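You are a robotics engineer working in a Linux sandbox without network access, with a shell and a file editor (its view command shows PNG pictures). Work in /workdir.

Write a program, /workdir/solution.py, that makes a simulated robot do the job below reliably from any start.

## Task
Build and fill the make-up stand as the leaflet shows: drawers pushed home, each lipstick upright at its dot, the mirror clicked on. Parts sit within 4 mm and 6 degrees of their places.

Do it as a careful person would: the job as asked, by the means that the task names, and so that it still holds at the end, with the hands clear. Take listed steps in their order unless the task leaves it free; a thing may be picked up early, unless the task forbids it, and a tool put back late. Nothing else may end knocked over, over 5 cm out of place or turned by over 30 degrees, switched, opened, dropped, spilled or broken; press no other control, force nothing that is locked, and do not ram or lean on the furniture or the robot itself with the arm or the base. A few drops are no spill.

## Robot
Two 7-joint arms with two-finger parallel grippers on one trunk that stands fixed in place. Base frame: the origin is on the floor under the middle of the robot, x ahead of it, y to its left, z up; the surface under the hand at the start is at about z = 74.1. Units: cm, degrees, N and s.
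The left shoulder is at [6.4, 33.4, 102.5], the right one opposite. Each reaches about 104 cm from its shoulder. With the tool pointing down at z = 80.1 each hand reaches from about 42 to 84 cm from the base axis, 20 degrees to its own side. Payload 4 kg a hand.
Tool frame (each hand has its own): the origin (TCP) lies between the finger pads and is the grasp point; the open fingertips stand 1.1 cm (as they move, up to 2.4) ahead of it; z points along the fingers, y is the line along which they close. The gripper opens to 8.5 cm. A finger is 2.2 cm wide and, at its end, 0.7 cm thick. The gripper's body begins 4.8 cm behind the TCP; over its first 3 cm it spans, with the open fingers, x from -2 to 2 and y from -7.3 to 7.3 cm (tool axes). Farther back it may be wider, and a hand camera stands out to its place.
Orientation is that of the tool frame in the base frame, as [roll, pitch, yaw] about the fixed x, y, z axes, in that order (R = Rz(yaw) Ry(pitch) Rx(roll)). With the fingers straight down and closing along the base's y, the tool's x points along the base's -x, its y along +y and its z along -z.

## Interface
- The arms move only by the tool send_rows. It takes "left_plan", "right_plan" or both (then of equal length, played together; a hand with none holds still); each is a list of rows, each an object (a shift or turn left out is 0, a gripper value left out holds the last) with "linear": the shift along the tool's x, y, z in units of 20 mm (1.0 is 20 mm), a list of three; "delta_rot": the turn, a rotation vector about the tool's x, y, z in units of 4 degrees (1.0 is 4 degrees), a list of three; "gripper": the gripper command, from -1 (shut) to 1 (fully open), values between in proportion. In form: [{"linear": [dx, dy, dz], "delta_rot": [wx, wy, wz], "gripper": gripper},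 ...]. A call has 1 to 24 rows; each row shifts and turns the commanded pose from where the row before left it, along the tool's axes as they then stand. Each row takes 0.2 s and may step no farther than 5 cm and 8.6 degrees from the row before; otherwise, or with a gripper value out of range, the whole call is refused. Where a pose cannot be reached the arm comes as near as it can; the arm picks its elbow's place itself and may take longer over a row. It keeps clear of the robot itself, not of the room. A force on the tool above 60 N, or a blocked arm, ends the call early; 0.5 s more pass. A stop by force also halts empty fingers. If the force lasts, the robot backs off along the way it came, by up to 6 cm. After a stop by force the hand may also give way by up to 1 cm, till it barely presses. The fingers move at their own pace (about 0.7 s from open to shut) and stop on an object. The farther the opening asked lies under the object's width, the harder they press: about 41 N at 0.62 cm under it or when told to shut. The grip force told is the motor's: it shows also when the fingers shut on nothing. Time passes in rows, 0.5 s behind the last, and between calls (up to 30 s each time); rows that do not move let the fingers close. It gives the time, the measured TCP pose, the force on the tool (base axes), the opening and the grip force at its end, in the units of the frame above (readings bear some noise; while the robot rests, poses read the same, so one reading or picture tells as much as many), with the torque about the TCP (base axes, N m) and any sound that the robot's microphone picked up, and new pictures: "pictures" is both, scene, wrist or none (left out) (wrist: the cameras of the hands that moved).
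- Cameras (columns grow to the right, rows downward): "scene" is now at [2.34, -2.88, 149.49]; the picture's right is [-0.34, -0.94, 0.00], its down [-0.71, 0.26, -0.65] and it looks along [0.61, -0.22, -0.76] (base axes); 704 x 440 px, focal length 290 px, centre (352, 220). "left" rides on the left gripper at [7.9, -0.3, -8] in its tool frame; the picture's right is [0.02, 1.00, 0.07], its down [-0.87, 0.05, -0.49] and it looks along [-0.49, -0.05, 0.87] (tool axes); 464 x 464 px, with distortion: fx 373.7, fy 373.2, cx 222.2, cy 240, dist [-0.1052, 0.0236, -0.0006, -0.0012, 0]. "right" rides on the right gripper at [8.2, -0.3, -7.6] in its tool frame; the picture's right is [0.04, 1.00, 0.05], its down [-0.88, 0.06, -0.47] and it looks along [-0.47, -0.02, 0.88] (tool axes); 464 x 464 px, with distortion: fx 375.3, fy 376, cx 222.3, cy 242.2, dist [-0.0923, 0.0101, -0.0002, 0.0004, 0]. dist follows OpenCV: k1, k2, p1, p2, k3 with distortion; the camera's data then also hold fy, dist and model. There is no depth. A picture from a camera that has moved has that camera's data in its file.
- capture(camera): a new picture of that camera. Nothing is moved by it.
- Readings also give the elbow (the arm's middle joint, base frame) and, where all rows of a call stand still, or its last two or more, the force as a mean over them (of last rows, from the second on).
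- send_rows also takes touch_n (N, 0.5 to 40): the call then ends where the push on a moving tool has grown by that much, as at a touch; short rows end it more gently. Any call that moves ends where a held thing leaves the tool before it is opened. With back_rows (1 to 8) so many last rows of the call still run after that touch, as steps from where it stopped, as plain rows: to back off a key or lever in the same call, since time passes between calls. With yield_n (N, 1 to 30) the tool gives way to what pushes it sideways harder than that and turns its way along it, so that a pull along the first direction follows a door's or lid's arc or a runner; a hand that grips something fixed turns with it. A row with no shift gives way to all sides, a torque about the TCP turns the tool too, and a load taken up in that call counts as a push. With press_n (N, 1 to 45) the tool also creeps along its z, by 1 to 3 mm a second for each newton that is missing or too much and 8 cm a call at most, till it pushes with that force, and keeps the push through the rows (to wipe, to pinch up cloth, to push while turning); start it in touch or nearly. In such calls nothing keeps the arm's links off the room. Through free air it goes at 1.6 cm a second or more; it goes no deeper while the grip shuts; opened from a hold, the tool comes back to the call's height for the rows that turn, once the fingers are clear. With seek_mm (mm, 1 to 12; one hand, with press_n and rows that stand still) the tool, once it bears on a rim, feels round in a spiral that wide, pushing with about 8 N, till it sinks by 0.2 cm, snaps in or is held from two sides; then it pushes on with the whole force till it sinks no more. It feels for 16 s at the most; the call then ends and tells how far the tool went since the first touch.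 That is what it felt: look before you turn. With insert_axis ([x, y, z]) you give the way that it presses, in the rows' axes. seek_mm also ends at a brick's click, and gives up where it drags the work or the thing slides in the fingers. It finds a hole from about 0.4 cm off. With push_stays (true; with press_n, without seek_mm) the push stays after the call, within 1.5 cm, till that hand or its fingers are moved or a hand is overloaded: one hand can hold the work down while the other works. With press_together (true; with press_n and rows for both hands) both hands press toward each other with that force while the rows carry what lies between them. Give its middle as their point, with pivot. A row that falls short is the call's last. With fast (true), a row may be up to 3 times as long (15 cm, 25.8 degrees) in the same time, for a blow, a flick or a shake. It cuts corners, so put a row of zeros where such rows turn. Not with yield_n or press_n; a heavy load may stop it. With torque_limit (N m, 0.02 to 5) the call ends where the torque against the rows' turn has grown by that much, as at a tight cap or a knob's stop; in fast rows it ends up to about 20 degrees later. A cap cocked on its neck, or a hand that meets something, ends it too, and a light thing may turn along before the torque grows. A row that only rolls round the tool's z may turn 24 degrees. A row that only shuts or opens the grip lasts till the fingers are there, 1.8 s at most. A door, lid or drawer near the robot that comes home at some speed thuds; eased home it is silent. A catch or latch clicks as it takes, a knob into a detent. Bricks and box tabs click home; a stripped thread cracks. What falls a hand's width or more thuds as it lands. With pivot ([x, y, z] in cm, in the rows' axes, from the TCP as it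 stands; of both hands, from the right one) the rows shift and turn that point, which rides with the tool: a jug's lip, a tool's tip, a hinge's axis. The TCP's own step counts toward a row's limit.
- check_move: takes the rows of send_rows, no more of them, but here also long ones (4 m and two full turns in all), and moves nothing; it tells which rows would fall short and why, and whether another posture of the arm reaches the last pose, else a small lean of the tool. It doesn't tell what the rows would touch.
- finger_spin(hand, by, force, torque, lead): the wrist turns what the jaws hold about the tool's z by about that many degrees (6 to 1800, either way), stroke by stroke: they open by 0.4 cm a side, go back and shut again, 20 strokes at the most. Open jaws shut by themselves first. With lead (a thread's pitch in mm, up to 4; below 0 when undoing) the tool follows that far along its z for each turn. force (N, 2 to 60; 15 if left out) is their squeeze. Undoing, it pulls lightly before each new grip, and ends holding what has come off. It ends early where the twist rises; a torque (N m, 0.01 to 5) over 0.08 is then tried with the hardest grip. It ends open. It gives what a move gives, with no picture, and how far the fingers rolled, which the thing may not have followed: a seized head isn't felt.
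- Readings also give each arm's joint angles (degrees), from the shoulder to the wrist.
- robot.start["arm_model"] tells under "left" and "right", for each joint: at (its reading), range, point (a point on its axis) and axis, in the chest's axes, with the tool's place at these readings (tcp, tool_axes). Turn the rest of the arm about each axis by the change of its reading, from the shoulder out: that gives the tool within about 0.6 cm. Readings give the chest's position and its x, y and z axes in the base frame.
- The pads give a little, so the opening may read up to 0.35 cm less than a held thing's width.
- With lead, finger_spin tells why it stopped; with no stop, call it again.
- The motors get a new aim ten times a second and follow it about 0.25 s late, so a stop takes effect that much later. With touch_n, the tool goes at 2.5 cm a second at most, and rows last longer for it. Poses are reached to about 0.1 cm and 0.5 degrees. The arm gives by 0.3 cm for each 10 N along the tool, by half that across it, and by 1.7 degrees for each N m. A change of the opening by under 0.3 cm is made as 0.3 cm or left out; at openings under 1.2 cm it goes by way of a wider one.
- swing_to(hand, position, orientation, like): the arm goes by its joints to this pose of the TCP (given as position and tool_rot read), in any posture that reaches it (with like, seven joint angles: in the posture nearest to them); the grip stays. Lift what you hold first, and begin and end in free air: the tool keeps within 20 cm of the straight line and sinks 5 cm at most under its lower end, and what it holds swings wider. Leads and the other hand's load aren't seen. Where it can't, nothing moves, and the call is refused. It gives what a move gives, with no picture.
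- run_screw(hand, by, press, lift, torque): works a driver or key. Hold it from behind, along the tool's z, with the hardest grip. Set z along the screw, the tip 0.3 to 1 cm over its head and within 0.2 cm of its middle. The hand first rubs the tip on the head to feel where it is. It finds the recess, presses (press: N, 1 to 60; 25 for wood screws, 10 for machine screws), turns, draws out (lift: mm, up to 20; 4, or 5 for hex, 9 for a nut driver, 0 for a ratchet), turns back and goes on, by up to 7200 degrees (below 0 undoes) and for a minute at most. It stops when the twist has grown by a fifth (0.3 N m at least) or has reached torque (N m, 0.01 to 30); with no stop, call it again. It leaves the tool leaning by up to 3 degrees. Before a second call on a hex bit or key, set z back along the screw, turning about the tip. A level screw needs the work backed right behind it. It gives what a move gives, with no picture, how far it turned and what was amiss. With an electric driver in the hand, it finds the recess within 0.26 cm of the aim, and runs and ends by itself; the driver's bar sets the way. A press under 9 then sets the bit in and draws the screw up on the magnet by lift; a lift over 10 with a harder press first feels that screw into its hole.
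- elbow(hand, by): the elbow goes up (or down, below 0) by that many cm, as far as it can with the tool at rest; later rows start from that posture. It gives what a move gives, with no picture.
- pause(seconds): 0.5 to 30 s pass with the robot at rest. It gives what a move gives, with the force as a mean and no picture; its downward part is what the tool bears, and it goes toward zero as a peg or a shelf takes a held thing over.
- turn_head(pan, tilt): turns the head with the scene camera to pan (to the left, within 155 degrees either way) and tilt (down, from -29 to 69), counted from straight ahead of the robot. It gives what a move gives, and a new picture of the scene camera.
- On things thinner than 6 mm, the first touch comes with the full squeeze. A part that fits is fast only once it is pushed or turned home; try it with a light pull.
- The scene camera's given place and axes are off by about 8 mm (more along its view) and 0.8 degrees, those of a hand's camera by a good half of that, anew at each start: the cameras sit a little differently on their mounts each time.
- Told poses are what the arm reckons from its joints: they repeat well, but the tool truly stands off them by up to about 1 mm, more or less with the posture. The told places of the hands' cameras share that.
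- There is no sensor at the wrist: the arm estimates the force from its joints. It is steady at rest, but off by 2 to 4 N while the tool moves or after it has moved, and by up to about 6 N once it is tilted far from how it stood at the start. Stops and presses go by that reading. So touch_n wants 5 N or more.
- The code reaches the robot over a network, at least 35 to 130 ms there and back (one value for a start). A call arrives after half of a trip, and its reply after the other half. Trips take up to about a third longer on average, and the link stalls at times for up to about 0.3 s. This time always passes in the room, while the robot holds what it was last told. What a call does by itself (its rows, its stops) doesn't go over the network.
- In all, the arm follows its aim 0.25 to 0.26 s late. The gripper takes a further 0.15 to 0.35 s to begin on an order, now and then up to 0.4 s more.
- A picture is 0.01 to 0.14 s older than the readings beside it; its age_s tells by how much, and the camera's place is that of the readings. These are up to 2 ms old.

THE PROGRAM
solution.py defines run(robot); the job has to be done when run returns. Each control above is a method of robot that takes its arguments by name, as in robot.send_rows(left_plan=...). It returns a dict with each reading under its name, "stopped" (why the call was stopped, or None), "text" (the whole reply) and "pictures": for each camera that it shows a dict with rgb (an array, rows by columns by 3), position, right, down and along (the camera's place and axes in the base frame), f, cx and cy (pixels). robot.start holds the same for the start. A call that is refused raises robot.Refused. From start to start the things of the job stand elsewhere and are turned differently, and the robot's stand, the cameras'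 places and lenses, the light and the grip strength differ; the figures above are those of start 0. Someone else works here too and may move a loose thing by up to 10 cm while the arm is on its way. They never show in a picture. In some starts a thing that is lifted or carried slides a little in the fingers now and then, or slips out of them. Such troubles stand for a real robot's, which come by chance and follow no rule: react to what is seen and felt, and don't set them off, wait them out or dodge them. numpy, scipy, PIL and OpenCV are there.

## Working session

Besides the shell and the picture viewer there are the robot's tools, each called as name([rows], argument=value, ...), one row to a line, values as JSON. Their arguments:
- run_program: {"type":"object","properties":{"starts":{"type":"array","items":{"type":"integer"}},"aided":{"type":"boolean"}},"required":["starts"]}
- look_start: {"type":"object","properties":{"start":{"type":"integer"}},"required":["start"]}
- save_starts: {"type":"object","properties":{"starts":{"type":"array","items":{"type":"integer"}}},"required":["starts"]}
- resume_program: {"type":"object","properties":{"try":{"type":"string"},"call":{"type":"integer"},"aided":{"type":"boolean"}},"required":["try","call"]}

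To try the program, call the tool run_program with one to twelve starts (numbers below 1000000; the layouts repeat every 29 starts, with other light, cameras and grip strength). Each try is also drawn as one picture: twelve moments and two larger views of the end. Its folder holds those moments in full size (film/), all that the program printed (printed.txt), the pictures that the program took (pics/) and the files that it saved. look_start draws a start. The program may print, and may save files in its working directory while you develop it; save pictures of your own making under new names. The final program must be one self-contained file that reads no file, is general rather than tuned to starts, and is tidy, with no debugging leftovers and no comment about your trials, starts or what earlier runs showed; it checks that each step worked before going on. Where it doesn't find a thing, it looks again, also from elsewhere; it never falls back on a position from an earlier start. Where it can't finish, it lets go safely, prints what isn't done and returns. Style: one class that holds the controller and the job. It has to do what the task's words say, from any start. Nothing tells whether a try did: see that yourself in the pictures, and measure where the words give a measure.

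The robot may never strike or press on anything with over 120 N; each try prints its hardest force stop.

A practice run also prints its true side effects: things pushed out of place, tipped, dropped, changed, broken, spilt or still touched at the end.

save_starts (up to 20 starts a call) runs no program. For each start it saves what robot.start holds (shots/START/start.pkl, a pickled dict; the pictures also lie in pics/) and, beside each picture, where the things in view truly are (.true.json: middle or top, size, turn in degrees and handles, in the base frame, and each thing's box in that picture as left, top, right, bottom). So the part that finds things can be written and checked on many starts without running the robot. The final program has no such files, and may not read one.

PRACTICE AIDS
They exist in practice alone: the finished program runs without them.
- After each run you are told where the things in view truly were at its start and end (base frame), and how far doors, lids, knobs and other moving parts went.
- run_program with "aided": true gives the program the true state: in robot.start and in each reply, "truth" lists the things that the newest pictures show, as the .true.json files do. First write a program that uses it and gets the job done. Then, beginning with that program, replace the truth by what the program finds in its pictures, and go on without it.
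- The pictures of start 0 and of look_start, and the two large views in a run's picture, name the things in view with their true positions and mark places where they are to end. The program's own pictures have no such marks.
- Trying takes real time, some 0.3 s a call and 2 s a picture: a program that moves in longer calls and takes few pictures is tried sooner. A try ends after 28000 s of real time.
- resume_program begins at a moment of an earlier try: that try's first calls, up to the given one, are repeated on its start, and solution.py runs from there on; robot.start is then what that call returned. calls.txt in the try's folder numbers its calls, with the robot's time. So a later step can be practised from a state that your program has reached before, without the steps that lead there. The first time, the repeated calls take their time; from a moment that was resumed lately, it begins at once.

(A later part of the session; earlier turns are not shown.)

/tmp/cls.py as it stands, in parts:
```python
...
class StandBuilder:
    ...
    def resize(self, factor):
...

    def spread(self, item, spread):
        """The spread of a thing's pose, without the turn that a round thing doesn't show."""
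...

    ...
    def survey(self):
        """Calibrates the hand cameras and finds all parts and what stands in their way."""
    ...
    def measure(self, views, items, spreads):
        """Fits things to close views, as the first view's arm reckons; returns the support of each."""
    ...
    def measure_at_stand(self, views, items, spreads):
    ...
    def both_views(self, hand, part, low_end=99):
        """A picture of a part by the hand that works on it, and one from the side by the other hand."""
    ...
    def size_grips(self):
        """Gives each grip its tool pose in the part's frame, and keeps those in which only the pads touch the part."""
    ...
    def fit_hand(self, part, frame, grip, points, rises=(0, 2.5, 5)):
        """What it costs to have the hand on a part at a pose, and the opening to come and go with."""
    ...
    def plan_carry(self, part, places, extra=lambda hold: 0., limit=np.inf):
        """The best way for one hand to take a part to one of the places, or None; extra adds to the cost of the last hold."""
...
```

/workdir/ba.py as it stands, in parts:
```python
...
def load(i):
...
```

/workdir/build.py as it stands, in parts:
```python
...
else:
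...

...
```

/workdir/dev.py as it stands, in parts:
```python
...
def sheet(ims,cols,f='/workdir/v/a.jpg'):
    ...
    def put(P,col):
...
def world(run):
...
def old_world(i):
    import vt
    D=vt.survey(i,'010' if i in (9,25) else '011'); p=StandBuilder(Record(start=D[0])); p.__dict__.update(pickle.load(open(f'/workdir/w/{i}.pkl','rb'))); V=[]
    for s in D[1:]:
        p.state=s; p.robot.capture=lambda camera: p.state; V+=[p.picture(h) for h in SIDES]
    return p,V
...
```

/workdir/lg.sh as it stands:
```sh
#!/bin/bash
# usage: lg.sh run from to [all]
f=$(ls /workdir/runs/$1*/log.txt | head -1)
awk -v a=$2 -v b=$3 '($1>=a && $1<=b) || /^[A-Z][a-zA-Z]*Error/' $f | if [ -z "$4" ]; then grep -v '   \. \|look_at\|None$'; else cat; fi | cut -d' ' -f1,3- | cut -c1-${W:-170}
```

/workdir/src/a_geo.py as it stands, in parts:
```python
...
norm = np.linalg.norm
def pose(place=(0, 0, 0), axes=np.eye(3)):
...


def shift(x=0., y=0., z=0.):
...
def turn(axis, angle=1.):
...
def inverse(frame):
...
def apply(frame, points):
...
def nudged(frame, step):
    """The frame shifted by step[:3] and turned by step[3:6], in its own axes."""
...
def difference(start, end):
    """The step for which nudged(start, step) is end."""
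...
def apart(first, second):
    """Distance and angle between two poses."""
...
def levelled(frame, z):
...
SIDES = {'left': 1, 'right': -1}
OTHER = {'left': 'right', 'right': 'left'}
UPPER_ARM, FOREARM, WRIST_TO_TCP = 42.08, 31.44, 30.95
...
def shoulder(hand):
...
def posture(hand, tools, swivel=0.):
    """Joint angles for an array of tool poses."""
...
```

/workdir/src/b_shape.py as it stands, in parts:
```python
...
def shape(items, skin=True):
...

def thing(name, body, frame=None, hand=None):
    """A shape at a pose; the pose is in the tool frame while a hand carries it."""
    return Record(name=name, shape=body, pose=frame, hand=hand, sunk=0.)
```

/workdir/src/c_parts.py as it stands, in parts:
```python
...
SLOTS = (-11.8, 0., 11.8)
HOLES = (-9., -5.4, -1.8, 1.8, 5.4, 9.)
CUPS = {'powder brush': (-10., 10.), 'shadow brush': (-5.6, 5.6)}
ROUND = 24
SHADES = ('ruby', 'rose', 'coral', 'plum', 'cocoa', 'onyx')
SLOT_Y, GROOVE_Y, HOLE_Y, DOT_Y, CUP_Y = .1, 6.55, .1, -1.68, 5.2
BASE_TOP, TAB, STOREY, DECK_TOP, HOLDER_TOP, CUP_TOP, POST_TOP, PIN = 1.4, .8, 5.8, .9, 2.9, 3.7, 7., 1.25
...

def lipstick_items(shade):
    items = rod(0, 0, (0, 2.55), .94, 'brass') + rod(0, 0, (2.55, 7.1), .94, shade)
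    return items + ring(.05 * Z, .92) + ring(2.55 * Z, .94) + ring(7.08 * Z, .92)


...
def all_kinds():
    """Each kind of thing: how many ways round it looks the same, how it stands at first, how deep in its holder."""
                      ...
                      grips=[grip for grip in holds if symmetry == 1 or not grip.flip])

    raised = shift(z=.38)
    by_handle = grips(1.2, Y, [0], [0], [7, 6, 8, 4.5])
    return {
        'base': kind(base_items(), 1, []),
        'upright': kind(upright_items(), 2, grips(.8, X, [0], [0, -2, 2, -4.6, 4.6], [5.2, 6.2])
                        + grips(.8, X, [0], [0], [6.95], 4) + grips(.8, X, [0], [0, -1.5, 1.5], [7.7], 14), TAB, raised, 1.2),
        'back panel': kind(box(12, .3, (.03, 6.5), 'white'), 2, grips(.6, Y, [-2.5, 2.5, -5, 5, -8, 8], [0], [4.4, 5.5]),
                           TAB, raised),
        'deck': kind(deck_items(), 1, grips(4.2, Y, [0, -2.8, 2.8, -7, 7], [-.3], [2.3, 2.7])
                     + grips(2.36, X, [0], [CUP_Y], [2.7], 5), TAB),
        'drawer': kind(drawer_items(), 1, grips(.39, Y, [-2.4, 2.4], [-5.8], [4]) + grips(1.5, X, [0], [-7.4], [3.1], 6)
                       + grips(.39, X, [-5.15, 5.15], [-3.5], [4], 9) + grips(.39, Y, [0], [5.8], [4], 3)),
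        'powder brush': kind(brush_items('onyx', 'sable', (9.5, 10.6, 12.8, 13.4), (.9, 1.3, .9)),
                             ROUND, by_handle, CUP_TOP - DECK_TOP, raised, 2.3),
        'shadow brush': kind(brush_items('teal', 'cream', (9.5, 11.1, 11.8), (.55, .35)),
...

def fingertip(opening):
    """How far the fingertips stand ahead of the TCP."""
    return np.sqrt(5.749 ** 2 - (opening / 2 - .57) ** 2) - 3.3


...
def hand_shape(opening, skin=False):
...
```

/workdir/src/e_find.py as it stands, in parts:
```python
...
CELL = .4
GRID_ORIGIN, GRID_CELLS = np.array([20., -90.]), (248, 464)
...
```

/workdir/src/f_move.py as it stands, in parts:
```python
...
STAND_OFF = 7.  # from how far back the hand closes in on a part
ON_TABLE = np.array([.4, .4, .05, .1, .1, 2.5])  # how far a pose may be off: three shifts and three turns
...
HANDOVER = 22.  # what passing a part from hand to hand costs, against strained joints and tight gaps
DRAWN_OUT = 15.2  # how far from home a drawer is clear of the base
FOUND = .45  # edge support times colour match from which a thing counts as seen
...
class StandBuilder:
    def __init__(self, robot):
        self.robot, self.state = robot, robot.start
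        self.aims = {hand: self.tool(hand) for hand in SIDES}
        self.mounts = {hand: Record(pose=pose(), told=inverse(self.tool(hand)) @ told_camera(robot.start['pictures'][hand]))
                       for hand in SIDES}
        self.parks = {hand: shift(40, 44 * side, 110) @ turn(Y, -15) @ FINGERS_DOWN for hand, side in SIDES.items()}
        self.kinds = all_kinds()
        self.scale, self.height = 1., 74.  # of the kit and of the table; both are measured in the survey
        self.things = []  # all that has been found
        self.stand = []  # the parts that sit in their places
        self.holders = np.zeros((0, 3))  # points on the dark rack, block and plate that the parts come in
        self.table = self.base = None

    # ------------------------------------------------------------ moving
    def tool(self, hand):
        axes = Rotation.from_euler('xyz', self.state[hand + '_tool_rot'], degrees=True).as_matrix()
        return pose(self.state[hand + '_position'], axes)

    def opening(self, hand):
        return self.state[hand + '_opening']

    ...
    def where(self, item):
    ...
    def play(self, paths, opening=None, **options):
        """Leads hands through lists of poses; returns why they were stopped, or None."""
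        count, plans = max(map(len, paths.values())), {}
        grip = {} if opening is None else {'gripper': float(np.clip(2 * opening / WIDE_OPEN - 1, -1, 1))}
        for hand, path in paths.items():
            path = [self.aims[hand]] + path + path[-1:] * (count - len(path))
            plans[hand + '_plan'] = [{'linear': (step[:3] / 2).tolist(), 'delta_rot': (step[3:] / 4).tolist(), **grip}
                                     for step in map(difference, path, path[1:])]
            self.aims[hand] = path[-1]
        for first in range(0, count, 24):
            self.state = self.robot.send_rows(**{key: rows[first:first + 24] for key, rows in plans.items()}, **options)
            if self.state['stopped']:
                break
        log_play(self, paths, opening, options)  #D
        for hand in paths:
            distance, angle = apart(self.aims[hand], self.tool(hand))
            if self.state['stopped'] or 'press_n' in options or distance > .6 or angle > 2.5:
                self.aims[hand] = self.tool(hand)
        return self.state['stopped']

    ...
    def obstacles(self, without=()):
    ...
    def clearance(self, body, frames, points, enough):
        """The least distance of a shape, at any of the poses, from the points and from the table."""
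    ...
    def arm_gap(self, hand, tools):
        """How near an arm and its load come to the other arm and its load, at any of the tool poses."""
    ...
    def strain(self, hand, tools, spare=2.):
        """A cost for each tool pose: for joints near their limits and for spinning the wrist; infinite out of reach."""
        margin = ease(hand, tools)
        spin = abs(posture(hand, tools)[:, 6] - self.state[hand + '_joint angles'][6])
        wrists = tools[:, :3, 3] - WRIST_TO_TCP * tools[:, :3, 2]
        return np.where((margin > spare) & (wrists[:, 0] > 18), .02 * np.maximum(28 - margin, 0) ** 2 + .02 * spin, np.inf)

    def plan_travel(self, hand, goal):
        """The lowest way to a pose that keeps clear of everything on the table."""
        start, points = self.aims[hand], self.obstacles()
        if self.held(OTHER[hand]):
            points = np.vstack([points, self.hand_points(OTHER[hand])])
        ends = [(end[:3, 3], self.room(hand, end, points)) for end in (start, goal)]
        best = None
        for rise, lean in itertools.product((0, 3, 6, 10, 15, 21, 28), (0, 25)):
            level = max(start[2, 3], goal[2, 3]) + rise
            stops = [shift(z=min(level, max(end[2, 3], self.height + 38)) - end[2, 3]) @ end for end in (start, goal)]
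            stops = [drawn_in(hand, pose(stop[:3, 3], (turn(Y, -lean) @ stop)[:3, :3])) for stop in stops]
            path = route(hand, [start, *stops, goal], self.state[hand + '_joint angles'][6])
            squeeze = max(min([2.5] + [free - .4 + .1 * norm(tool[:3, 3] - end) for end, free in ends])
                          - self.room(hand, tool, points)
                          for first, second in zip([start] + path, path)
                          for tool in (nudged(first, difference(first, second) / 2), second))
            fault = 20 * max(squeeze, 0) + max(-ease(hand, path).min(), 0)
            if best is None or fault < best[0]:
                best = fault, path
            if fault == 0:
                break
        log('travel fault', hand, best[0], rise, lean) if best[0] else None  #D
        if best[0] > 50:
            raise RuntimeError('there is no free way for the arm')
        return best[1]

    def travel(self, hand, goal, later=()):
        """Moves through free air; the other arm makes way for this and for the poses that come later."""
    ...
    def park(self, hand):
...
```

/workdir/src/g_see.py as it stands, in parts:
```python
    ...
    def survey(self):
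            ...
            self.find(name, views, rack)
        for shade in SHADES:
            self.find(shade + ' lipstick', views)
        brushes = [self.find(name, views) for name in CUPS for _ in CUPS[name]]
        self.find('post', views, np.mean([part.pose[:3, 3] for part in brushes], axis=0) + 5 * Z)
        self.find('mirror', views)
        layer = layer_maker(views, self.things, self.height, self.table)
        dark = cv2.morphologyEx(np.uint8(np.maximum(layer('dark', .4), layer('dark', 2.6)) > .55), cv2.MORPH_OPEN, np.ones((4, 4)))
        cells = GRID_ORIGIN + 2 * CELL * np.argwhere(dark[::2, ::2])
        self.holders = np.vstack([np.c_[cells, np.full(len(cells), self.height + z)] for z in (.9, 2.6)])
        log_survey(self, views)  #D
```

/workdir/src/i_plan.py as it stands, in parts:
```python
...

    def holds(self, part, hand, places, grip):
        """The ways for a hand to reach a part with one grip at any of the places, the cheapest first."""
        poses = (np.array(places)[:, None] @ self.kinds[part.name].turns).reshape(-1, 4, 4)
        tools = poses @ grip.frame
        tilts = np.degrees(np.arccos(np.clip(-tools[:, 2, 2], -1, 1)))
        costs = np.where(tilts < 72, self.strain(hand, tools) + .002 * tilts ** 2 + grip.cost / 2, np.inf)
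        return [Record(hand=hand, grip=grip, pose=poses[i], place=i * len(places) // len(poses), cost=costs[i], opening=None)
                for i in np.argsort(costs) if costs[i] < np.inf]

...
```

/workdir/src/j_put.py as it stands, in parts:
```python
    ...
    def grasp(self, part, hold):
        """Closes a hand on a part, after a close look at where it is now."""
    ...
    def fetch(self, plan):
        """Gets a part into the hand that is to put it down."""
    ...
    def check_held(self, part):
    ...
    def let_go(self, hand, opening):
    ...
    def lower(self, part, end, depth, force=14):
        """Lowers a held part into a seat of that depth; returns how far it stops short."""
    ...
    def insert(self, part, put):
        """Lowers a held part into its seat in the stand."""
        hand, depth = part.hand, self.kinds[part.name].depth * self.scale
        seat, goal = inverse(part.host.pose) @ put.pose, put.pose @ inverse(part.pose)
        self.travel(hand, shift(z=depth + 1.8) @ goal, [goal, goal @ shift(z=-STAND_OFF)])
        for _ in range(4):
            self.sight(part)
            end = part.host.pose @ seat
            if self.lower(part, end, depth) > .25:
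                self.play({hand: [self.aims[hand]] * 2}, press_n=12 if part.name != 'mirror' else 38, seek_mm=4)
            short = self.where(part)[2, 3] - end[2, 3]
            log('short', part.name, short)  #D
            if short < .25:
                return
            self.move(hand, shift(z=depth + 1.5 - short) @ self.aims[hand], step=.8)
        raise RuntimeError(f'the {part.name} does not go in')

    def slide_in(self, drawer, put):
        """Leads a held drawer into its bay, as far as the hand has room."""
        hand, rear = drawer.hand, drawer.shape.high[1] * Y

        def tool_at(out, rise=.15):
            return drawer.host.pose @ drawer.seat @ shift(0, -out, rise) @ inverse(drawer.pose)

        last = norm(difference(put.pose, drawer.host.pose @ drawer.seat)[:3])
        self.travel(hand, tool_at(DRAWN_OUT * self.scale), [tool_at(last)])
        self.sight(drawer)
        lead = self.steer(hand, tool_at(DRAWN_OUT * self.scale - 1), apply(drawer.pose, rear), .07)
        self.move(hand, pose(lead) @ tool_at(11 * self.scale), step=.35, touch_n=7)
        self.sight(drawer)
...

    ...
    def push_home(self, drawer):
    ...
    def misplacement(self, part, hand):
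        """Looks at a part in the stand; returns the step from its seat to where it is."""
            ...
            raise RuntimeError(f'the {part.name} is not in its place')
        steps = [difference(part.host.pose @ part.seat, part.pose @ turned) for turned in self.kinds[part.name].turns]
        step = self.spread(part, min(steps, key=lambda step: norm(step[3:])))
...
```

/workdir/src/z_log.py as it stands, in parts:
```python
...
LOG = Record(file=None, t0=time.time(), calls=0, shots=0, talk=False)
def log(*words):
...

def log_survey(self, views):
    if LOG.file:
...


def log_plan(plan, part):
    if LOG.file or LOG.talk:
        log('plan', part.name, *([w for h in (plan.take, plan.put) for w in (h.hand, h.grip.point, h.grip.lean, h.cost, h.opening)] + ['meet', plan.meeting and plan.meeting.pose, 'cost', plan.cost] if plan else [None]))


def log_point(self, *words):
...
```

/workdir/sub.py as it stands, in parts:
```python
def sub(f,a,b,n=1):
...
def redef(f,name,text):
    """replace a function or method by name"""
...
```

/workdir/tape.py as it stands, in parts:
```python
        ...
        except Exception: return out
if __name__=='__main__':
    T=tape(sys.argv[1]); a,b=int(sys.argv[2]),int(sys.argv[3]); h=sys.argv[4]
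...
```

```bash
cd /workdir && cat > src/k_room.py <<'EOF'

    # ------------------------------------------------------------ making room

    def floor_plan(self):
        """Points that cover, seen from above, the holders and each loose thing."""
        clouds = [(None, self.holders)] + [(item, apply(item.pose, item.shape.skin)) for item in self.loose()]
        return [(item, np.unique(np.round(points[:, :2] / .8) * .8, axis=0)) for item, points in clouds if len(points)]

    def in_the_way(self, floor_plan, frames, area, margin):
        """The things that come within the margin of an area of the stand, with the stand at any of the frames."""
        return [item for item, points in floor_plan if plan_gaps(frames, points, area * self.scale).min() < margin]

    def reach_rating(self):
        """Returns a function that rates a pose of the stand by how hard the remaining parts are to bring there."""
        tools, entries, takes, firsts = [], [], [], []
        for place in self.open_places():
            part, kind = self.loose(place.name)[0], self.kinds[place.name]
            firsts.append(len(tools))
            typical = {(tuple(grip.closing), round(grip.lean / 20), grip.flip): grip
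                       for grip in sorted(kind.grips, key=lambda grip: -grip.cost - abs(grip.lean) / 100) if grip.cost < 8}
            for grip in typical.values():
                take = [min([hold.cost for hold in self.holds(part, hand, [part.pose], grip)], default=np.inf) for hand in SIDES]
                for turned in kind.turns[::max(kind.symmetry // 8, 1)]:
                    tools.append(place.on_base @ turned @ grip.frame)
                    entries.append(shift(y=-DRAWN_OUT * self.scale) if place.name == 'drawer' else shift(z=4))
                    takes.append(take)
        tools, takes = np.vstack([tools, np.array(entries) @ tools]), np.array(takes).T

        def rating(frame):
            puts = np.array([self.hold_costs(hand, frame @ tools).reshape(2, -1).max(0) for hand in SIDES])
            direct = np.minimum.reduceat(takes + puts, firsts, 1)
            passed = np.minimum.reduceat(takes, firsts, 1) + np.minimum.reduceat(puts, firsts, 1)[::-1] + 2 * HANDOVER
            return np.minimum(np.minimum(direct, passed).min(0), 300).sum() / 2

        return rating

    def plan_stand(self):
        """The way along which to slide the base to where both hands reach it well and the drawers have room in front."""
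        start, floor_plan, rating = levelled(self.base.pose, self.height), self.floor_plan(), self.reach_rating()
        corners = np.array([(x, y, 0) for x in FOOTPRINT[0] for y in FOOTPRINT[1]]) * self.scale
        staying = [(item, points) for item, points in floor_plan if not item or item.name not in ('upright', 'back panel', 'deck')]
        tall = np.vstack([points for item, points in staying if item and item.shape.high[2] > 7.5])
        options = []
        for x, y, angle in itertools.product(range(-30, 13, 3), range(-21, 22, 3), range(-165, 166, 15)):
            count = int(np.ceil(np.hypot(x, y) / 2 + abs(angle) / 8))
            way = [shift(x * t, y * t) @ start @ turn(Z, angle * t) for t in (1,)]
            if count and min(map(self.inland, apply(way[-1], corners))) < -1:
                continue
            way = [shift(x * t, y * t) @ start @ turn(Z, angle * t) for t in np.linspace(0, 1, count + 1)]
            blockers = self.in_the_way(staying, way[-1:], FORECOURT, 1.3)
            if all(map(self.movable, blockers)) and count:
                blockers += self.in_the_way(floor_plan, way[1:], FOOTPRINT, 1.3)
            if all(map(self.movable, blockers)):
                crowding = max(7 - plan_gaps(way[-1:], tall, FORECOURT * self.scale).min(), 0) ** 2
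                options.append((12 * len(set(map(id, blockers))) + 12 * (count > 0) + .7 * count + crowding, way))
        best = np.inf, [start]
        for effort, way in sorted(options, key=lambda option: option[0])[:1200]:
            if effort + 30 < best[0]:
                best = min(best, (effort + rating(way[-1]), way), key=lambda option: option[0])
        log('stand', len(options), 'stay', rating(start), 'best', best[0], rating(best[1][-1]), start, best[1][-1])  #D
        return best[1]

    def inland(self, point):
        """How far a point lies within the patch of the table over which the things were spread."""
        return cv2.pointPolygonTest(self.patch, (float(point[0]), float(point[1])), True)

    def movable(self, item):
        return bool(item) and item.name.endswith(('lipstick', 'drawer'))

    def put_aside(self, item, way):
        """Stands a thing on a free spot of the table, out of the stand's way and off its forecourt."""
        others = KDTree(np.vstack([points for other, points in self.floor_plan() if other is not item]))
        outline = np.unique(np.round(item.shape.skin * [1, 1, 0]), axis=0)
        here, spots, costs = levelled(item.pose, self.height), [], []
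        for x, y, angle in itertools.product(range(-40, 41, 2), range(-60, 61, 2), (0, -45, 45, 90) if item.name == 'drawer' else (0,)):
            spot = shift(x, y) @ here @ turn(Z, angle)
            if self.inland(spot[:3, 3]) > item.shape.high[0] - 1 and others.query(spot[:2, 3])[0] > item.shape.high[0] + 1.5:
                points = apply(spot, outline)[:, :2]
                gap = min(others.query(points)[0].min(), plan_gaps(way, points, FOOTPRINT * self.scale).min(),
                          plan_gaps(way[-1:], points, FORECOURT * self.scale).min())
                stretch = min(norm((spot[:3, 3] - shoulder(hand))[:2]) for hand in SIDES)
                if gap > 1.8:
                    spots.append(spot)
                    costs.append(30 / min(gap, 6) + .15 * np.hypot(x, y) + .02 * abs(angle) + .5 * max(stretch - 64, 0))
        order = np.argsort(costs)[:120:3]
        plan = len(order) and self.plan_carry(item, [spots[i] for i in order], lambda hold: costs[order[hold.place]])
        if not plan:
            raise RuntimeError(f'there is no room to put the {item.name} aside')
        log('ASIDE', item.name, plan.put.pose)  #D
        self.fetch(plan)
        self.set_down(item, plan.put)

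    def set_down(self, item, put):
        hand = item.hand
        self.travel(hand, shift(z=3) @ put.pose @ inverse(item.pose))
        self.check_held(item)
        self.measure(self.both_views(hand, item), [item], [self.in_hand_spread(item)])
        self.lower(item, put.pose, .3, 6)
        self.let_go(hand, put.opening)
        item.pose = levelled(item.pose, self.height)

    def drag(self, way):
        """Slides the base by an upright that sits in it, as far along the way as one grip goes; returns the rest."""
        upright, points, best = self.stand[-1], self.obstacles(self.stand), None
        frames = np.array(way) @ inverse(self.base.pose)
        for hand, grip in itertools.product(SIDES, self.kinds['upright'].grips):
            for hold in self.holds(upright, hand, [upright.pose], grip) if grip.cost == 0 else ():
                costs = self.hold_costs(hand, frames @ hold.pose @ grip.frame)
                rolls = posture(hand, frames @ hold.pose @ grip.frame)[:, 6]
                hold.count = np.argmin(np.r_[(costs < 14) & (abs(np.unwrap(rolls, period=360)) < 180), False])
                hold.cost += 10 * (len(way) - hold.count) + costs[:hold.count].max(initial=0)
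                if hold.count > 1 and (not best or hold.cost < best.cost):
                    tools = frames[:hold.count] @ hold.pose @ grip.frame
                    if self.clearance(hand_shape(3.), tools, points, 1) > .5:
                        best, hold.opening = hold, 3.
        if not best:
            raise RuntimeError('no hand can slide the base any farther')
        log('DRAG', best.hand, best.grip.lean, best.count, len(way))  #D
        self.grasp(upright, best)
        tools = list(frames[:best.count] @ self.aims[best.hand])
        if self.arm_gap(best.hand, tools) < 5:
            self.park(OTHER[best.hand])
        start = self.tool(best.hand)
        self.play({best.hand: [nudged(first, difference(first, second) * t) for first, second in zip(tools, tools[1:])
                               for t in (.25, .5, .75, 1)]}, touch_n=14)
        self.base.pose = levelled(self.tool(best.hand) @ inverse(start) @ self.base.pose, self.height)
        self.let_go(best.hand, best.opening)
        self.measure(self.both_views(best.hand, self.base), [self.base], [ON_TABLE])
        upright.pose = self.base.pose @ upright.place.seat
        return way[best.count - 1:]

    def settle_stand(self):
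        """Brings the base, with the first upright in it, to a good place for the rest of the work."""
        way = self.plan_stand()
        for item in self.in_the_way(self.floor_plan(), way[1:], FOOTPRINT, 1.3) if len(way) > 1 else ():
            self.put_aside(item, way)
        while len(way) > 1:
            way = self.drag(way)
EOF
cat > src/m_job.py <<'EOF'

    # ------------------------------------------------------------ the job

    def loose(self, name=None):
        return [item for item in self.things if name in (None, item.name) and not item.hand
                and all(item is not part for part in self.stand)]

    def lay_out_places(self):
        """The places of all parts, each with its step in the leaflet and its pose on the part that carries it."""
        def add(step, name, host, *seat):
            seat = pose(np.array(seat) * self.scale)
            self.places.append(Record(step=step, name=name, host=host, seat=seat, on_base=host.on_base @ seat, part=None))
            return self.places[-1]

        base = Record(part=self.base, on_base=pose())
        for x in SLOTS:
            add(2, 'upright', base, x, SLOT_Y, BASE_TOP - TAB)
        add(3, 'back panel', base, 0, GROOVE_Y, BASE_TOP - TAB)
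        deck = add(4, 'deck', base, 0, SLOT_Y, BASE_TOP + STOREY)
        for x in BAYS:
            add(5, 'drawer', base, x, DRAWER_Y, BASE_TOP)
        for shade, x in zip(SHADES, HOLES):
            add(6, shade + ' lipstick', deck, x, HOLE_Y, DECK_TOP)
        for name, xs in CUPS.items():
            for x in xs:
                add(7, name, deck, x, CUP_Y, DECK_TOP)
        add(9, 'mirror', add(8, 'post', deck, 0, CUP_Y, DECK_TOP), 0, 0, POST_TOP)

    def open_places(self):
        return [place for place in self.places if not place.part]

    def plan_delivery(self, places):
        """The cheapest plan to fill one of the places, or None."""
        best = None
        for planner, place in itertools.product((self.plan_carry, self.plan_handover), places):
            for part in self.loose(place.name):
                ends, extra = [seat_of(place)], lambda hold: 0.
                if place.name == 'drawer':
                    ends, entry = [ends[0] @ shift(y=-out) for out in (3, 5)], ends[0] @ shift(0, -DRAWN_OUT * self.scale, .15)
                    points = self.obstacles(self.stand + [part])
                    if self.clearance(part.shape, [entry @ shift(0, y, z) for y, z in ((0, 0), (3, 0), (0, 4))], points, 1) < .6:
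                        continue

                    def extra(hold):
                        cost = 2 * hold.place + self.strain(hold.hand, (entry @ hold.grip.frame)[None])[0]
                        return cost + self.fit_hand(part, entry, hold.grip, points)[0] if cost < np.inf else cost

                limit = best.cost if best else np.inf
                plan = planner(part, ends, extra, limit) if planner == self.plan_carry or limit > HANDOVER + 8 else None
                if plan:
                    best, plan.place = plan, place
        return best

    def deliver(self, places):
        """Fills one of the places, or else makes room for that."""
        plan = self.plan_delivery(places)
        if not plan:
            floor_plan = [(item, points) for item, points in self.floor_plan() if self.movable(item)]
            area = FORECOURT if places[0].name == 'drawer' else FOOTPRINT
            blockers = self.in_the_way(floor_plan, [self.base.pose], area, 1.) or self.in_the_way(floor_plan, [self.base.pose], area, 4)
            if not blockers:
                raise RuntimeError(f'no hand can bring the {places[0].name} to its place')
            return self.put_aside(min(blockers, key=lambda item: item.shape.radius), [self.base.pose])
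        part, hand = plan.part, plan.put.hand
        log_plan(plan, part, 'CHOSEN')  #D
        part.place = plan.place
        self.fetch(plan)
        (self.slide_in if part.name == 'drawer' else self.insert)(part, plan.put)
        self.let_go(hand, plan.put.opening)
        if part.name == 'drawer':
            self.push_home(part)
        else:
            self.misplacement(part, hand)
        self.stand.append(part)
        plan.place.part = part

    def work(self):
        if not self.stand:
            self.survey()
            self.size_grips()
            self.stand = [self.base]
            self.lay_out_places()
        while self.open_places():
            step = min(place.step for place in self.open_places())
            log_point(self, step)  #D
            if len(self.stand) == 2 and not self.settled:
                self.settled = True
                self.settle_stand()
            else:
                self.deliver([place for place in self.open_places() if place.step == step])
        log_point(self, 'end')  #D
        for hand in SIDES:
            self.park(hand)
EOF
python - <<'EOF'
from sub import *
import re
s=open('src/j_put.py').read()
s=s.replace('drawer.host.pose @ drawer.seat','seat_of(drawer.place)').replace('part.host.pose @ part.seat','seat_of(part.place)')
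s=s.replace("seat, goal = inverse(part.host.pose) @ put.pose,","turned, goal = inverse(seat_of(part.place)) @ put.pose,").replace("end = part.host.pose @ seat","end = seat_of(part.place) @ turned")
open('src/j_put.py','w').write(s)
redef('j','sight','''
    def in_hand_spread(self, part):
        return np.r_[.25 - .19 * part.grip.closing, .6 + 2 * part.grip.closing]

    def sight(self, part):
        """Measures a held part against the stand, and the mirror also against its post, which has play."""
        self.check_held(part)
        items, spreads = [part], [self.in_hand_spread(part)]
        if part.name == 'mirror':
            items, spreads = items + [part.place.host.part], spreads + [[.08, .08, .05, 1, 1, 1.5]]
        self.measure_at_stand(self.both_views(part.hand, part, 3.5), items, spreads)
''')
sub('j','''        steps = [difference(seat_of(part.place), part.pose @ turned) for turned in self.kinds[part.name].turns]
        step = self.spread(part, min(steps, key=lambda step: norm(step[3:])))
''','''        part.pose = min(part.pose @ self.kinds[part.name].turns, key=lambda frame: apart(frame, seat_of(part.place))[1])
        step = self.spread(part, difference(seat_of(part.place), part.pose))
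''')
sub('j',"tool_at(DRAWN_OUT * self.scale - 1)","tool_at(DRAWN_OUT * self.scale - .5)")
sub('i','''        tools = poses @ grip.frame
        tilts = np.degrees(np.arccos(np.clip(-tools[:, 2, 2], -1, 1)))
        costs = np.where(tilts < 72, self.strain(hand, tools) + .002 * tilts ** 2 + grip.cost / 2, np.inf)
''','''        costs = self.hold_costs(hand, poses @ grip.frame) + grip.cost / 2
''')
sub('i','''    def holds(self''','''    def hold_costs(self, hand, tools):
        tilts = np.degrees(np.arccos(np.clip(-tools[:, 2, 2], -1, 1)))
        near = (tilts < 72) & (norm(tools[:, :3, 3] - WRIST_TO_TCP * tools[:, :3, 2] - shoulder(hand), axis=1) < UPPER_ARM + FOREARM)
        costs = np.full(len(tools), np.inf)
        if near.any():
            costs[near] = self.strain(hand, tools[near]) + .002 * tilts[near] ** 2
        return costs

    def holds(self''')
sub('c',"ROUND = 24\n","""BAYS = (-5.9, 5.9)
FOOTPRINT = np.array([(-13.2, 13.2), (-7.5, 7.5)])
FORECOURT = np.array([(-11.3, 11.3), (-21.6, -7.5)])  # where the drawers are led in
ROUND = 24
""")
sub('c',"SLOT_Y, GROOVE_Y, HOLE_Y, DOT_Y, CUP_Y = .1, 6.55, .1, -1.68, 5.2","SLOT_Y, GROOVE_Y, DRAWER_Y, HOLE_Y, DOT_Y, CUP_Y = .1, 6.55, .2, .1, -1.68, 5.2")
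sub('c','''def fingertip(''','''def seat_of(place):
    return place.host.part.pose @ place.seat


def fingertip(''')
sub('b','''def thing(''','''def plan_gaps(frames, points, area):
    """The distances, seen from above, from a rectangle at each of the frames to each of the points."""
    frames = np.asarray(frames)
    local = (points - frames[:, None, :2, 3]) @ frames[:, :2, :2]
    return np.hypot(*(np.maximum(abs(local[..., i] - (low + high) / 2) - (high - low) / 2, 0) for i, (low, high) in enumerate(area)))


def thing(''')
sub('f',"DRAWN_OUT = 15.2","DRAWN_OUT = 14.6")
sub('f',"        self.table = self.base = None\n","        self.places = []\n        self.table = self.patch = self.base = None\n        self.settled = False\n")
sub('f',"        if best[0] > 50:\n","        if best[0] > 30 or ends[1][1] < .1:\n")
sub('g',"        log_survey(self, views)","        self.patch = cv2.convexHull(self.obstacles(self.loose('leaflet'))[len(self.holders):, :2].astype(np.float32))\n        log_survey(self, views)")
sub('z',"def log_plan(plan, part):","def log_plan(plan, part, tag='plan'):")
sub('z',"log('plan', part.name","log(tag, part.name")
sub('lg.sh',"None$","s plan ")
EOF
cat >> dev.py <<'EOF'
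def ready(f):
    """a builder from a saved world, with the present kinds, as after the survey"""
    d=pickle.load(open(f,'rb')); p=StandBuilder.__new__(StandBuilder); p.__dict__.update(d); s=p.scale; p.kinds=all_kinds(); p.scale=1.; p.resize(s)
    p.things=[t for t in p.things if t]
    for t in p.things: t.shape=p.kinds[t.name].shape
    p.stand=[]; p.patch=cv2.convexHull(p.obstacles(p.loose('leaflet'))[len(p.holders):, :2].astype(np.float32))
    p.size_grips(); p.stand=[p.base]; p.places=[]; p.lay_out_places(); p.settled=False; return p
def draw_plan(p,way=(),k=3.2):
    im=np.zeros((int(75*k),int(150*k),3),np.uint8); px=lambda P:np.int32(np.c_[(80-P[:,1])*k,(105-P[:,0])*k])
    cv2.fillConvexPoly(im,px(p.patch[:,0]),(60,60,60))
    for t,P in p.floor_plan():
        for u in px(P): cv2.circle(im,tuple(u.tolist()),1,(0,0,255) if not t else (255,150,255) if p.movable(t) else (0,200,200),-1)
    for F,col in zip([p.base.pose]+list(way[-1:]),((255,255,255),(0,255,0))):
        for A in (FOOTPRINT,FORECOURT): cv2.polylines(im,[px(apply(F,np.array([(A[0,i],A[1,j],0) for i,j in ((0,0),(0,1),(1,1),(1,0))])*p.scale))],True,col,2 if A is FOOTPRINT else 1)
    for h in SIDES: cv2.circle(im,tuple(px(shoulder(h)[None])[0].tolist()),int(70*k),(255,120,0))
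    return im
EOF
python build.py; cat > /tmp/a.py <<'EOF'
from dev import *
ims=[]
for f in [f'w/{i}.pkl' for i in (9,25,2,7,12,21)]+['runs/018_start20/world.pkl','runs/015_start14/world.pkl','runs/015_start24/world.pkl']:
    p=ready(f); way=p.plan_stand(); ims.append(draw_plan(p,way))
sheet(ims,3)
EOF
python /tmp/a.py
```

```text
1819 lines
0 5s stand 544 stay 446.66 best 96.92 50.74 [84.69 -11.9 73.75 0 0 19.8] [69.69 9.1 73.75 0 0 19.8]
0 9s stand 531 stay 34.63 best 46.63 34.63 [60.85 18.6 74.16 0 0 139] [60.85 18.6 74.16 0 0 139]
0 13s stand 563 stay 52.75 best 57.94 31.14 [64.99 18.92 74.05 0 0 -77.8] [61.99 18.92 74.05 0 0 -92.8]
0 15s stand 117 stay 45.37 best 76.10 28.38 [70.41 16.11 74.39 0 0 100.7] [55.41 19.11 74.39 0 0 100.7]
0 20s stand 486 stay 395.96 best 382.11 330.71 [74.81 -17.13 74.09 0 0 -41.3] [62.81 -11.13 74.09 0 0 78.7]
0 25s stand 473 stay 78.17 best 80.81 57.61 [68.9 8.78 74.61 0 0 15.3] [59.9 5.78 74.61 0 0 -74.7]
0 29s stand 557 stay 52.07 best 69.37 27.77 [56.91 1.97 74.57 0 0 -152] [53.91 -1.03 74.57 0 0 -107]
0 33s stand 636 stay 63.86 best 51.16 29.36 [56.09 1.53 73.49 0 0 -20.2] [53.09 -1.47 73.49 0 0 -110.2]
0 36s stand 537 stay 30.04 best 60.39 30.04 [54.51 14.95 73.39 0 0 -174.9] [54.51 14.95 73.39 0 0 -174.9]
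```

View /workdir/v/a.jpg

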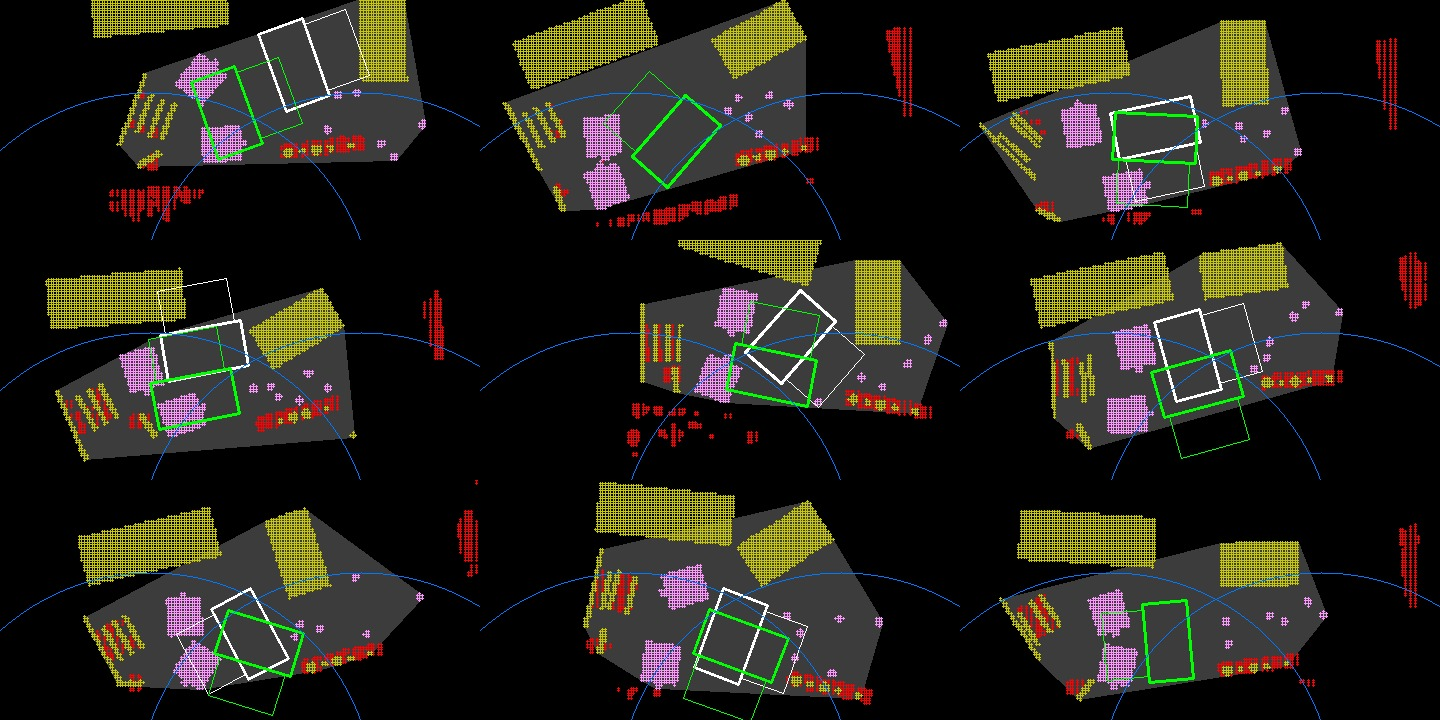

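run_program(starts=[20])

```text
start 20: the program ran to its end; ended at 228 s after 107 calls; force stops 0; side effects: mu back is still touched; picture: runs/019_start20/film.png
truly, at the start (base frame, cm): make-up stand base middle [56.9, 1.9, 75.2], turned -152.0 degrees; upright panel middle [53.9, 44.8, 78.4], turned 119.0 degrees; upright panel middle [55.8, 41.6, 78.4], turned 119.0 degrees; upright panel middle [57.6, 38.3, 78.4], turned 119.0 degrees; white back panel middle [52.1, 48.1, 78.0], turned 29.0 degrees; pink drawer middle [46.4, 18.9, 77.2], turned -123.0 degrees; pink drawer middle [63.4, 22.3, 77.2], turned 95.0 degrees; top deck middle [82.2, -13.0, 76.3], turned 17.0 degrees; ruby lipstick middle [59.8, -13.9, 78.0], turned -53.0 degrees; rose lipstick middle [58.6, -19.8, 78.0], turned -61.0 degrees; coral lipstick middle [68.4, -51.2, 78.0], turned -146.0 degrees; plum lipstick middle [56.9, -34.7, 78.0], turned -58.0 degrees; cocoa lipstick middle [56.0, -12.4, 78.0], turned 167.0 degrees; onyx lipstick middle [74.7, -31.0, 78.0], turned -76.0 degrees; black powder brush middle [46.4, -17.4, 81.2], turned 127.0 degrees; teal shadow brush middle [50.8, -35.6, 80.5], turned -90.0 degrees
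truly, at the end (base frame, cm): make-up stand base middle [56.9, 1.9, 75.2], turned -152.0 degrees; upright panel middle [47.2, -3.3, 78.6], turned 28.0 degrees; upright panel middle [57.0, 1.8, 78.6], turned 28.0 degrees; upright panel middle [66.7, 7.0, 78.6], turned 28.0 degrees; white back panel middle [52.1, 48.1, 81.1], turned 29.0 degrees; pink drawer middle [46.4, 18.9, 77.2], turned -123.0 degrees; pink drawer middle [63.4, 22.3, 77.2], turned 95.0 degrees; top deck middle [82.2, -13.0, 76.3], turned 17.0 degrees; rose lipstick middle [58.6, -19.8, 78.0], turned -61.0 degrees; coral lipstick middle [68.4, -51.2, 78.0], turned -146.0 degrees; plum lipstick middle [56.9, -34.7, 78.0], turned -58.0 degrees; onyx lipstick middle [74.7, -31.0, 78.0], turned -76.0 degrees; teal shadow brush middle [50.8, -35.6, 80.5], turned -90.0 degrees; teal shadow brush middle [49.4, -29.7, 80.5], turned 139.0 degrees; black powder brush middle [48.4, -25.6, 81.2], turned 70.0 degrees; round mirror middle [41.3, 39.1, 79.8], turned 96.0 degrees
n plan_travel
    raise RuntimeError('there is no free way for the arm')
RuntimeError: there is no free way for the arm

calls 107 real 211
```

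```bash
cd /workdir && W=130 ./lg.sh 019 40 9999 | grep -v 'likeliest\|measure upright\|short\|measure back' | head -70
```

```text
61 PLACED upright [0.01 -0.09 -0.04 -0.15 -0.25 0.33]
61 POINT 2
61 stand 555 stay 47.47 best 71.47 47.47 [56.93 1.97 74.58 0 0 -152] [56.93 1.97 74.58 0 0 -152]
61 POINT 2
61 CHOSEN upright left [0 0 5.2] 0 1.34 2.10 left [0 0 5.2] 0 0.98 3.10 meet None cost 2.32
81 PLACED upright [0.03 0.05 0.02 0.07 0.02 0.04]
81 POINT 2
81 CHOSEN upright left [0 0 5.2] 0 0.54 3.10 left [0 0 5.2] 0 0.85 3.10 meet None cost 1.39
100 PLACED upright [0.04 -0.01 0.01 0.04 0 0.18]
100 POINT 3
100 CHOSEN back panel left [-5 0 5.5] 0 1.51 3.00 left [-5 0 5.5] 0 2.56 3.00 meet None cost 4.07
107 Traceback (most recent call last):
RuntimeError: is no free way for the arm
```

```bash
cd /workdir && python - <<'EOF'
from sub import *
sub('j',"""        self.travel(hand, shift(z=depth + 1.8) @ goal, [goal, goal @ shift(z=-STAND_OFF)])
""","""        hover = pose((depth + 1.8) * Z + .9 * (part.name == 'back panel') * self.base.pose[:3, 1])
        self.travel(hand, hover @ goal, [goal, goal @ shift(z=-STAND_OFF)])
""")
sub('g',"""        cells = GRID_ORIGIN + 2 * CELL * np.argwhere(dark[::2, ::2])
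""","""        cells = GRID_ORIGIN + 2 * CELL * np.argwhere(dark[::2, ::2])
        cells = cells[KDTree([item.pose[:2, 3] for item in self.things if self.kinds[item.name].stance[2, 3]]).query(cells)[0] < 6]
""")
sub('dev.py',"    p.stand=[]; p.patch","    p.holders=p.holders[KDTree([item.pose[:2, 3] for item in p.things if p.kinds[item.name].stance[2, 3]]).query(p.holders[:,:2])[0] < 6]\n    p.stand=[]; p.patch")
EOF
cat > dry.py <<'EOF'
import sys,os; os.environ['OMP_NUM_THREADS']=os.environ['OPENBLAS_NUM_THREADS']='1'
import dev
from dev import *
class Dry(StandBuilder):
    def picture(self,hand):
        return Record(told=self.tool(hand)@self.mounts[hand].told,name=hand)
    def measure(self,views,items,spreads,*a,**k):
        for t in items:
            if not t.hand and getattr(t,'place',None) and t.name!='drawer':
                S=min(seat_of(t.place)@self.kinds[t.name].turns,key=lambda f:apart(f,t.pose)[1])
                if apart(S,t.pose)[0]<.5: t.pose=S
        if len(views)<2 and len(items)>1: self.blind.append(items[0].name)
        return [1.]*len(items)
    def grasp(self,part,hold): self.w=hold.grip.width; super().grasp(part,hold); self.w=0; self.grasps+=1
    def read_dots(self): pass
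    def inspect(self,*a): return []
    def recover(self,*a): raise
class Fake:
    class Refused(Exception): pass
    def __init__(self,p): self.p=p; self.rows=0
    def send_rows(self,**kw):
        p=self.p; s=dict(p.state,stopped=None,text='click'); LOG.calls+=1
        for h in SIDES:
            if h+'_plan' in kw:
                T=p.tool(h)
                for r in kw[h+'_plan']:
                    st=np.r_[np.array(r['linear'])*2,np.array(r['delta_rot'])*4]; assert norm(st[:3])<5 and norm(st[3:])<8.6,st
                    T=nudged(T,st); self.rows+=1
                    if 'gripper' in r: s[h+'_opening']=max((r['gripper']+1)/2*8.5,p.w if r['gripper']==-1 else 0)
                s[h+'_position']=T[:3,3]; s[h+'_tool_rot']=Rotation.from_matrix(T[:3,:3]).as_euler('xyz',degrees=True); s[h+'_joint angles']=posture(h,[T])[0]
        return s
def one(i):
    LOG.file=open(f'/workdir/w/dry{i}.txt','w'); LOG.calls=0; LOG.t0=t0=time.time(); dev.log_point=lambda s,*w: log('POINT',*w); dev.log_play=lambda *a:0
    p=ready(f'/workdir/w/{i}.pkl'); p.__class__=Dry; p.robot=Fake(p); p.w=0; p.grasps=0; p.blind=[]; p.state=dict(p.state)
    for h,side in SIDES.items():
        p.parks[h][1,3]=side*max(44,side*p.base.pose[1,3]+42); T=p.aims[h]=p.parks[h].copy()
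        p.state.update({h+'_position':T[:3,3],h+'_tool_rot':Rotation.from_matrix(T[:3,:3]).as_euler('xyz',degrees=True),h+'_joint angles':posture(h,[T])[0]})
    err=''
    try: p.build()
    except Exception as e: err=repr(e)+' in '+'>'.join(f.name for f in traceback.extract_tb(e.__traceback__)[2:]); log(traceback.format_exc()); pickle.dump({k:v for k,v in p.__dict__.items() if k!='robot'},open(f'/workdir/w/fail{i}.pkl','wb'))
    L=open(LOG.file.name).read().split('\n'); C=[l.split() for l in L if 'CHOSEN' in l]
    hard=[f"{w[3]}{float(w[-1]):.0f}{'' if w[-3]=='None' else 'H'}" for w in C if float(w[-1])>24]
    faults=[round(float(l.split()[5]),1) for l in L if 'travel fault' in l and float(l.split()[5])>4]
    return f"{i}: {len(p.stand)-1}/19 grasps {p.grasps} drags {sum('DRAG' in l for l in L)} rows {p.robot.rows} {time.time()-t0:.0f}s {' '.join(hard)} faults {faults} {'blind '+str(p.blind) if p.blind else ''} {err}"
if __name__=='__main__':
    import multiprocessing as mp
    ids=sys.argv[1:] or sorted((os.path.basename(f)[:-4] for f in glob.glob('/workdir/w/[0-9]*.pkl')),key=int)
    with mp.Pool(2) as P:
        for r in P.imap(one,ids): print(r,flush=True)
EOF
python - <<'EOF'
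from sub import *
sub('m','''            self.lay_out_places()
        while''','''            self.lay_out_places()
        self.build()

    def build(self):
        while''')
EOF
cp runs/018_start20/world.pkl w/20.pkl; cp runs/015_start14/world.pkl w/14.pkl; cp runs/015_start24/world.pkl w/24.pkl; rm w/29.pkl; python build.py; python dry.py
```

```text
1824 lines
2: 1/19 grasps 4 drags 1 rows 312 67s  faults []  RuntimeError('no hand can bring the upright to its place') in deliver
7: 1/19 grasps 1 drags 0 rows 84 8s  faults []  RuntimeError('there is no room to put the drawer aside') in settle_stand>put_aside
9: 1/19 grasps 2 drags 0 rows 223 11s  faults []  RuntimeError('there is no room to put the drawer aside') in settle_stand>put_aside
12: 1/19 grasps 1 drags 0 rows 129 10s  faults []  RuntimeError('there is no room to put the drawer aside') in settle_stand>put_aside
14: 19/19 grasps 20 drags 1 rows 2498 45s  faults []  
20: 4/19 grasps 5 drags 0 rows 457 16s deck39H faults [30.6]  RuntimeError('there is no free way for the arm') in deliver>fetch>grasp>grasp>travel>plan_travel
21: 19/19 grasps 21 drags 1 rows 2829 47s deck46H faults [9.1]  
24: 19/19 grasps 20 drags 1 rows 2510 46s  faults []  
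25: 19/19 grasps 19 drags 0 rows 2424 36s  faults []  
```

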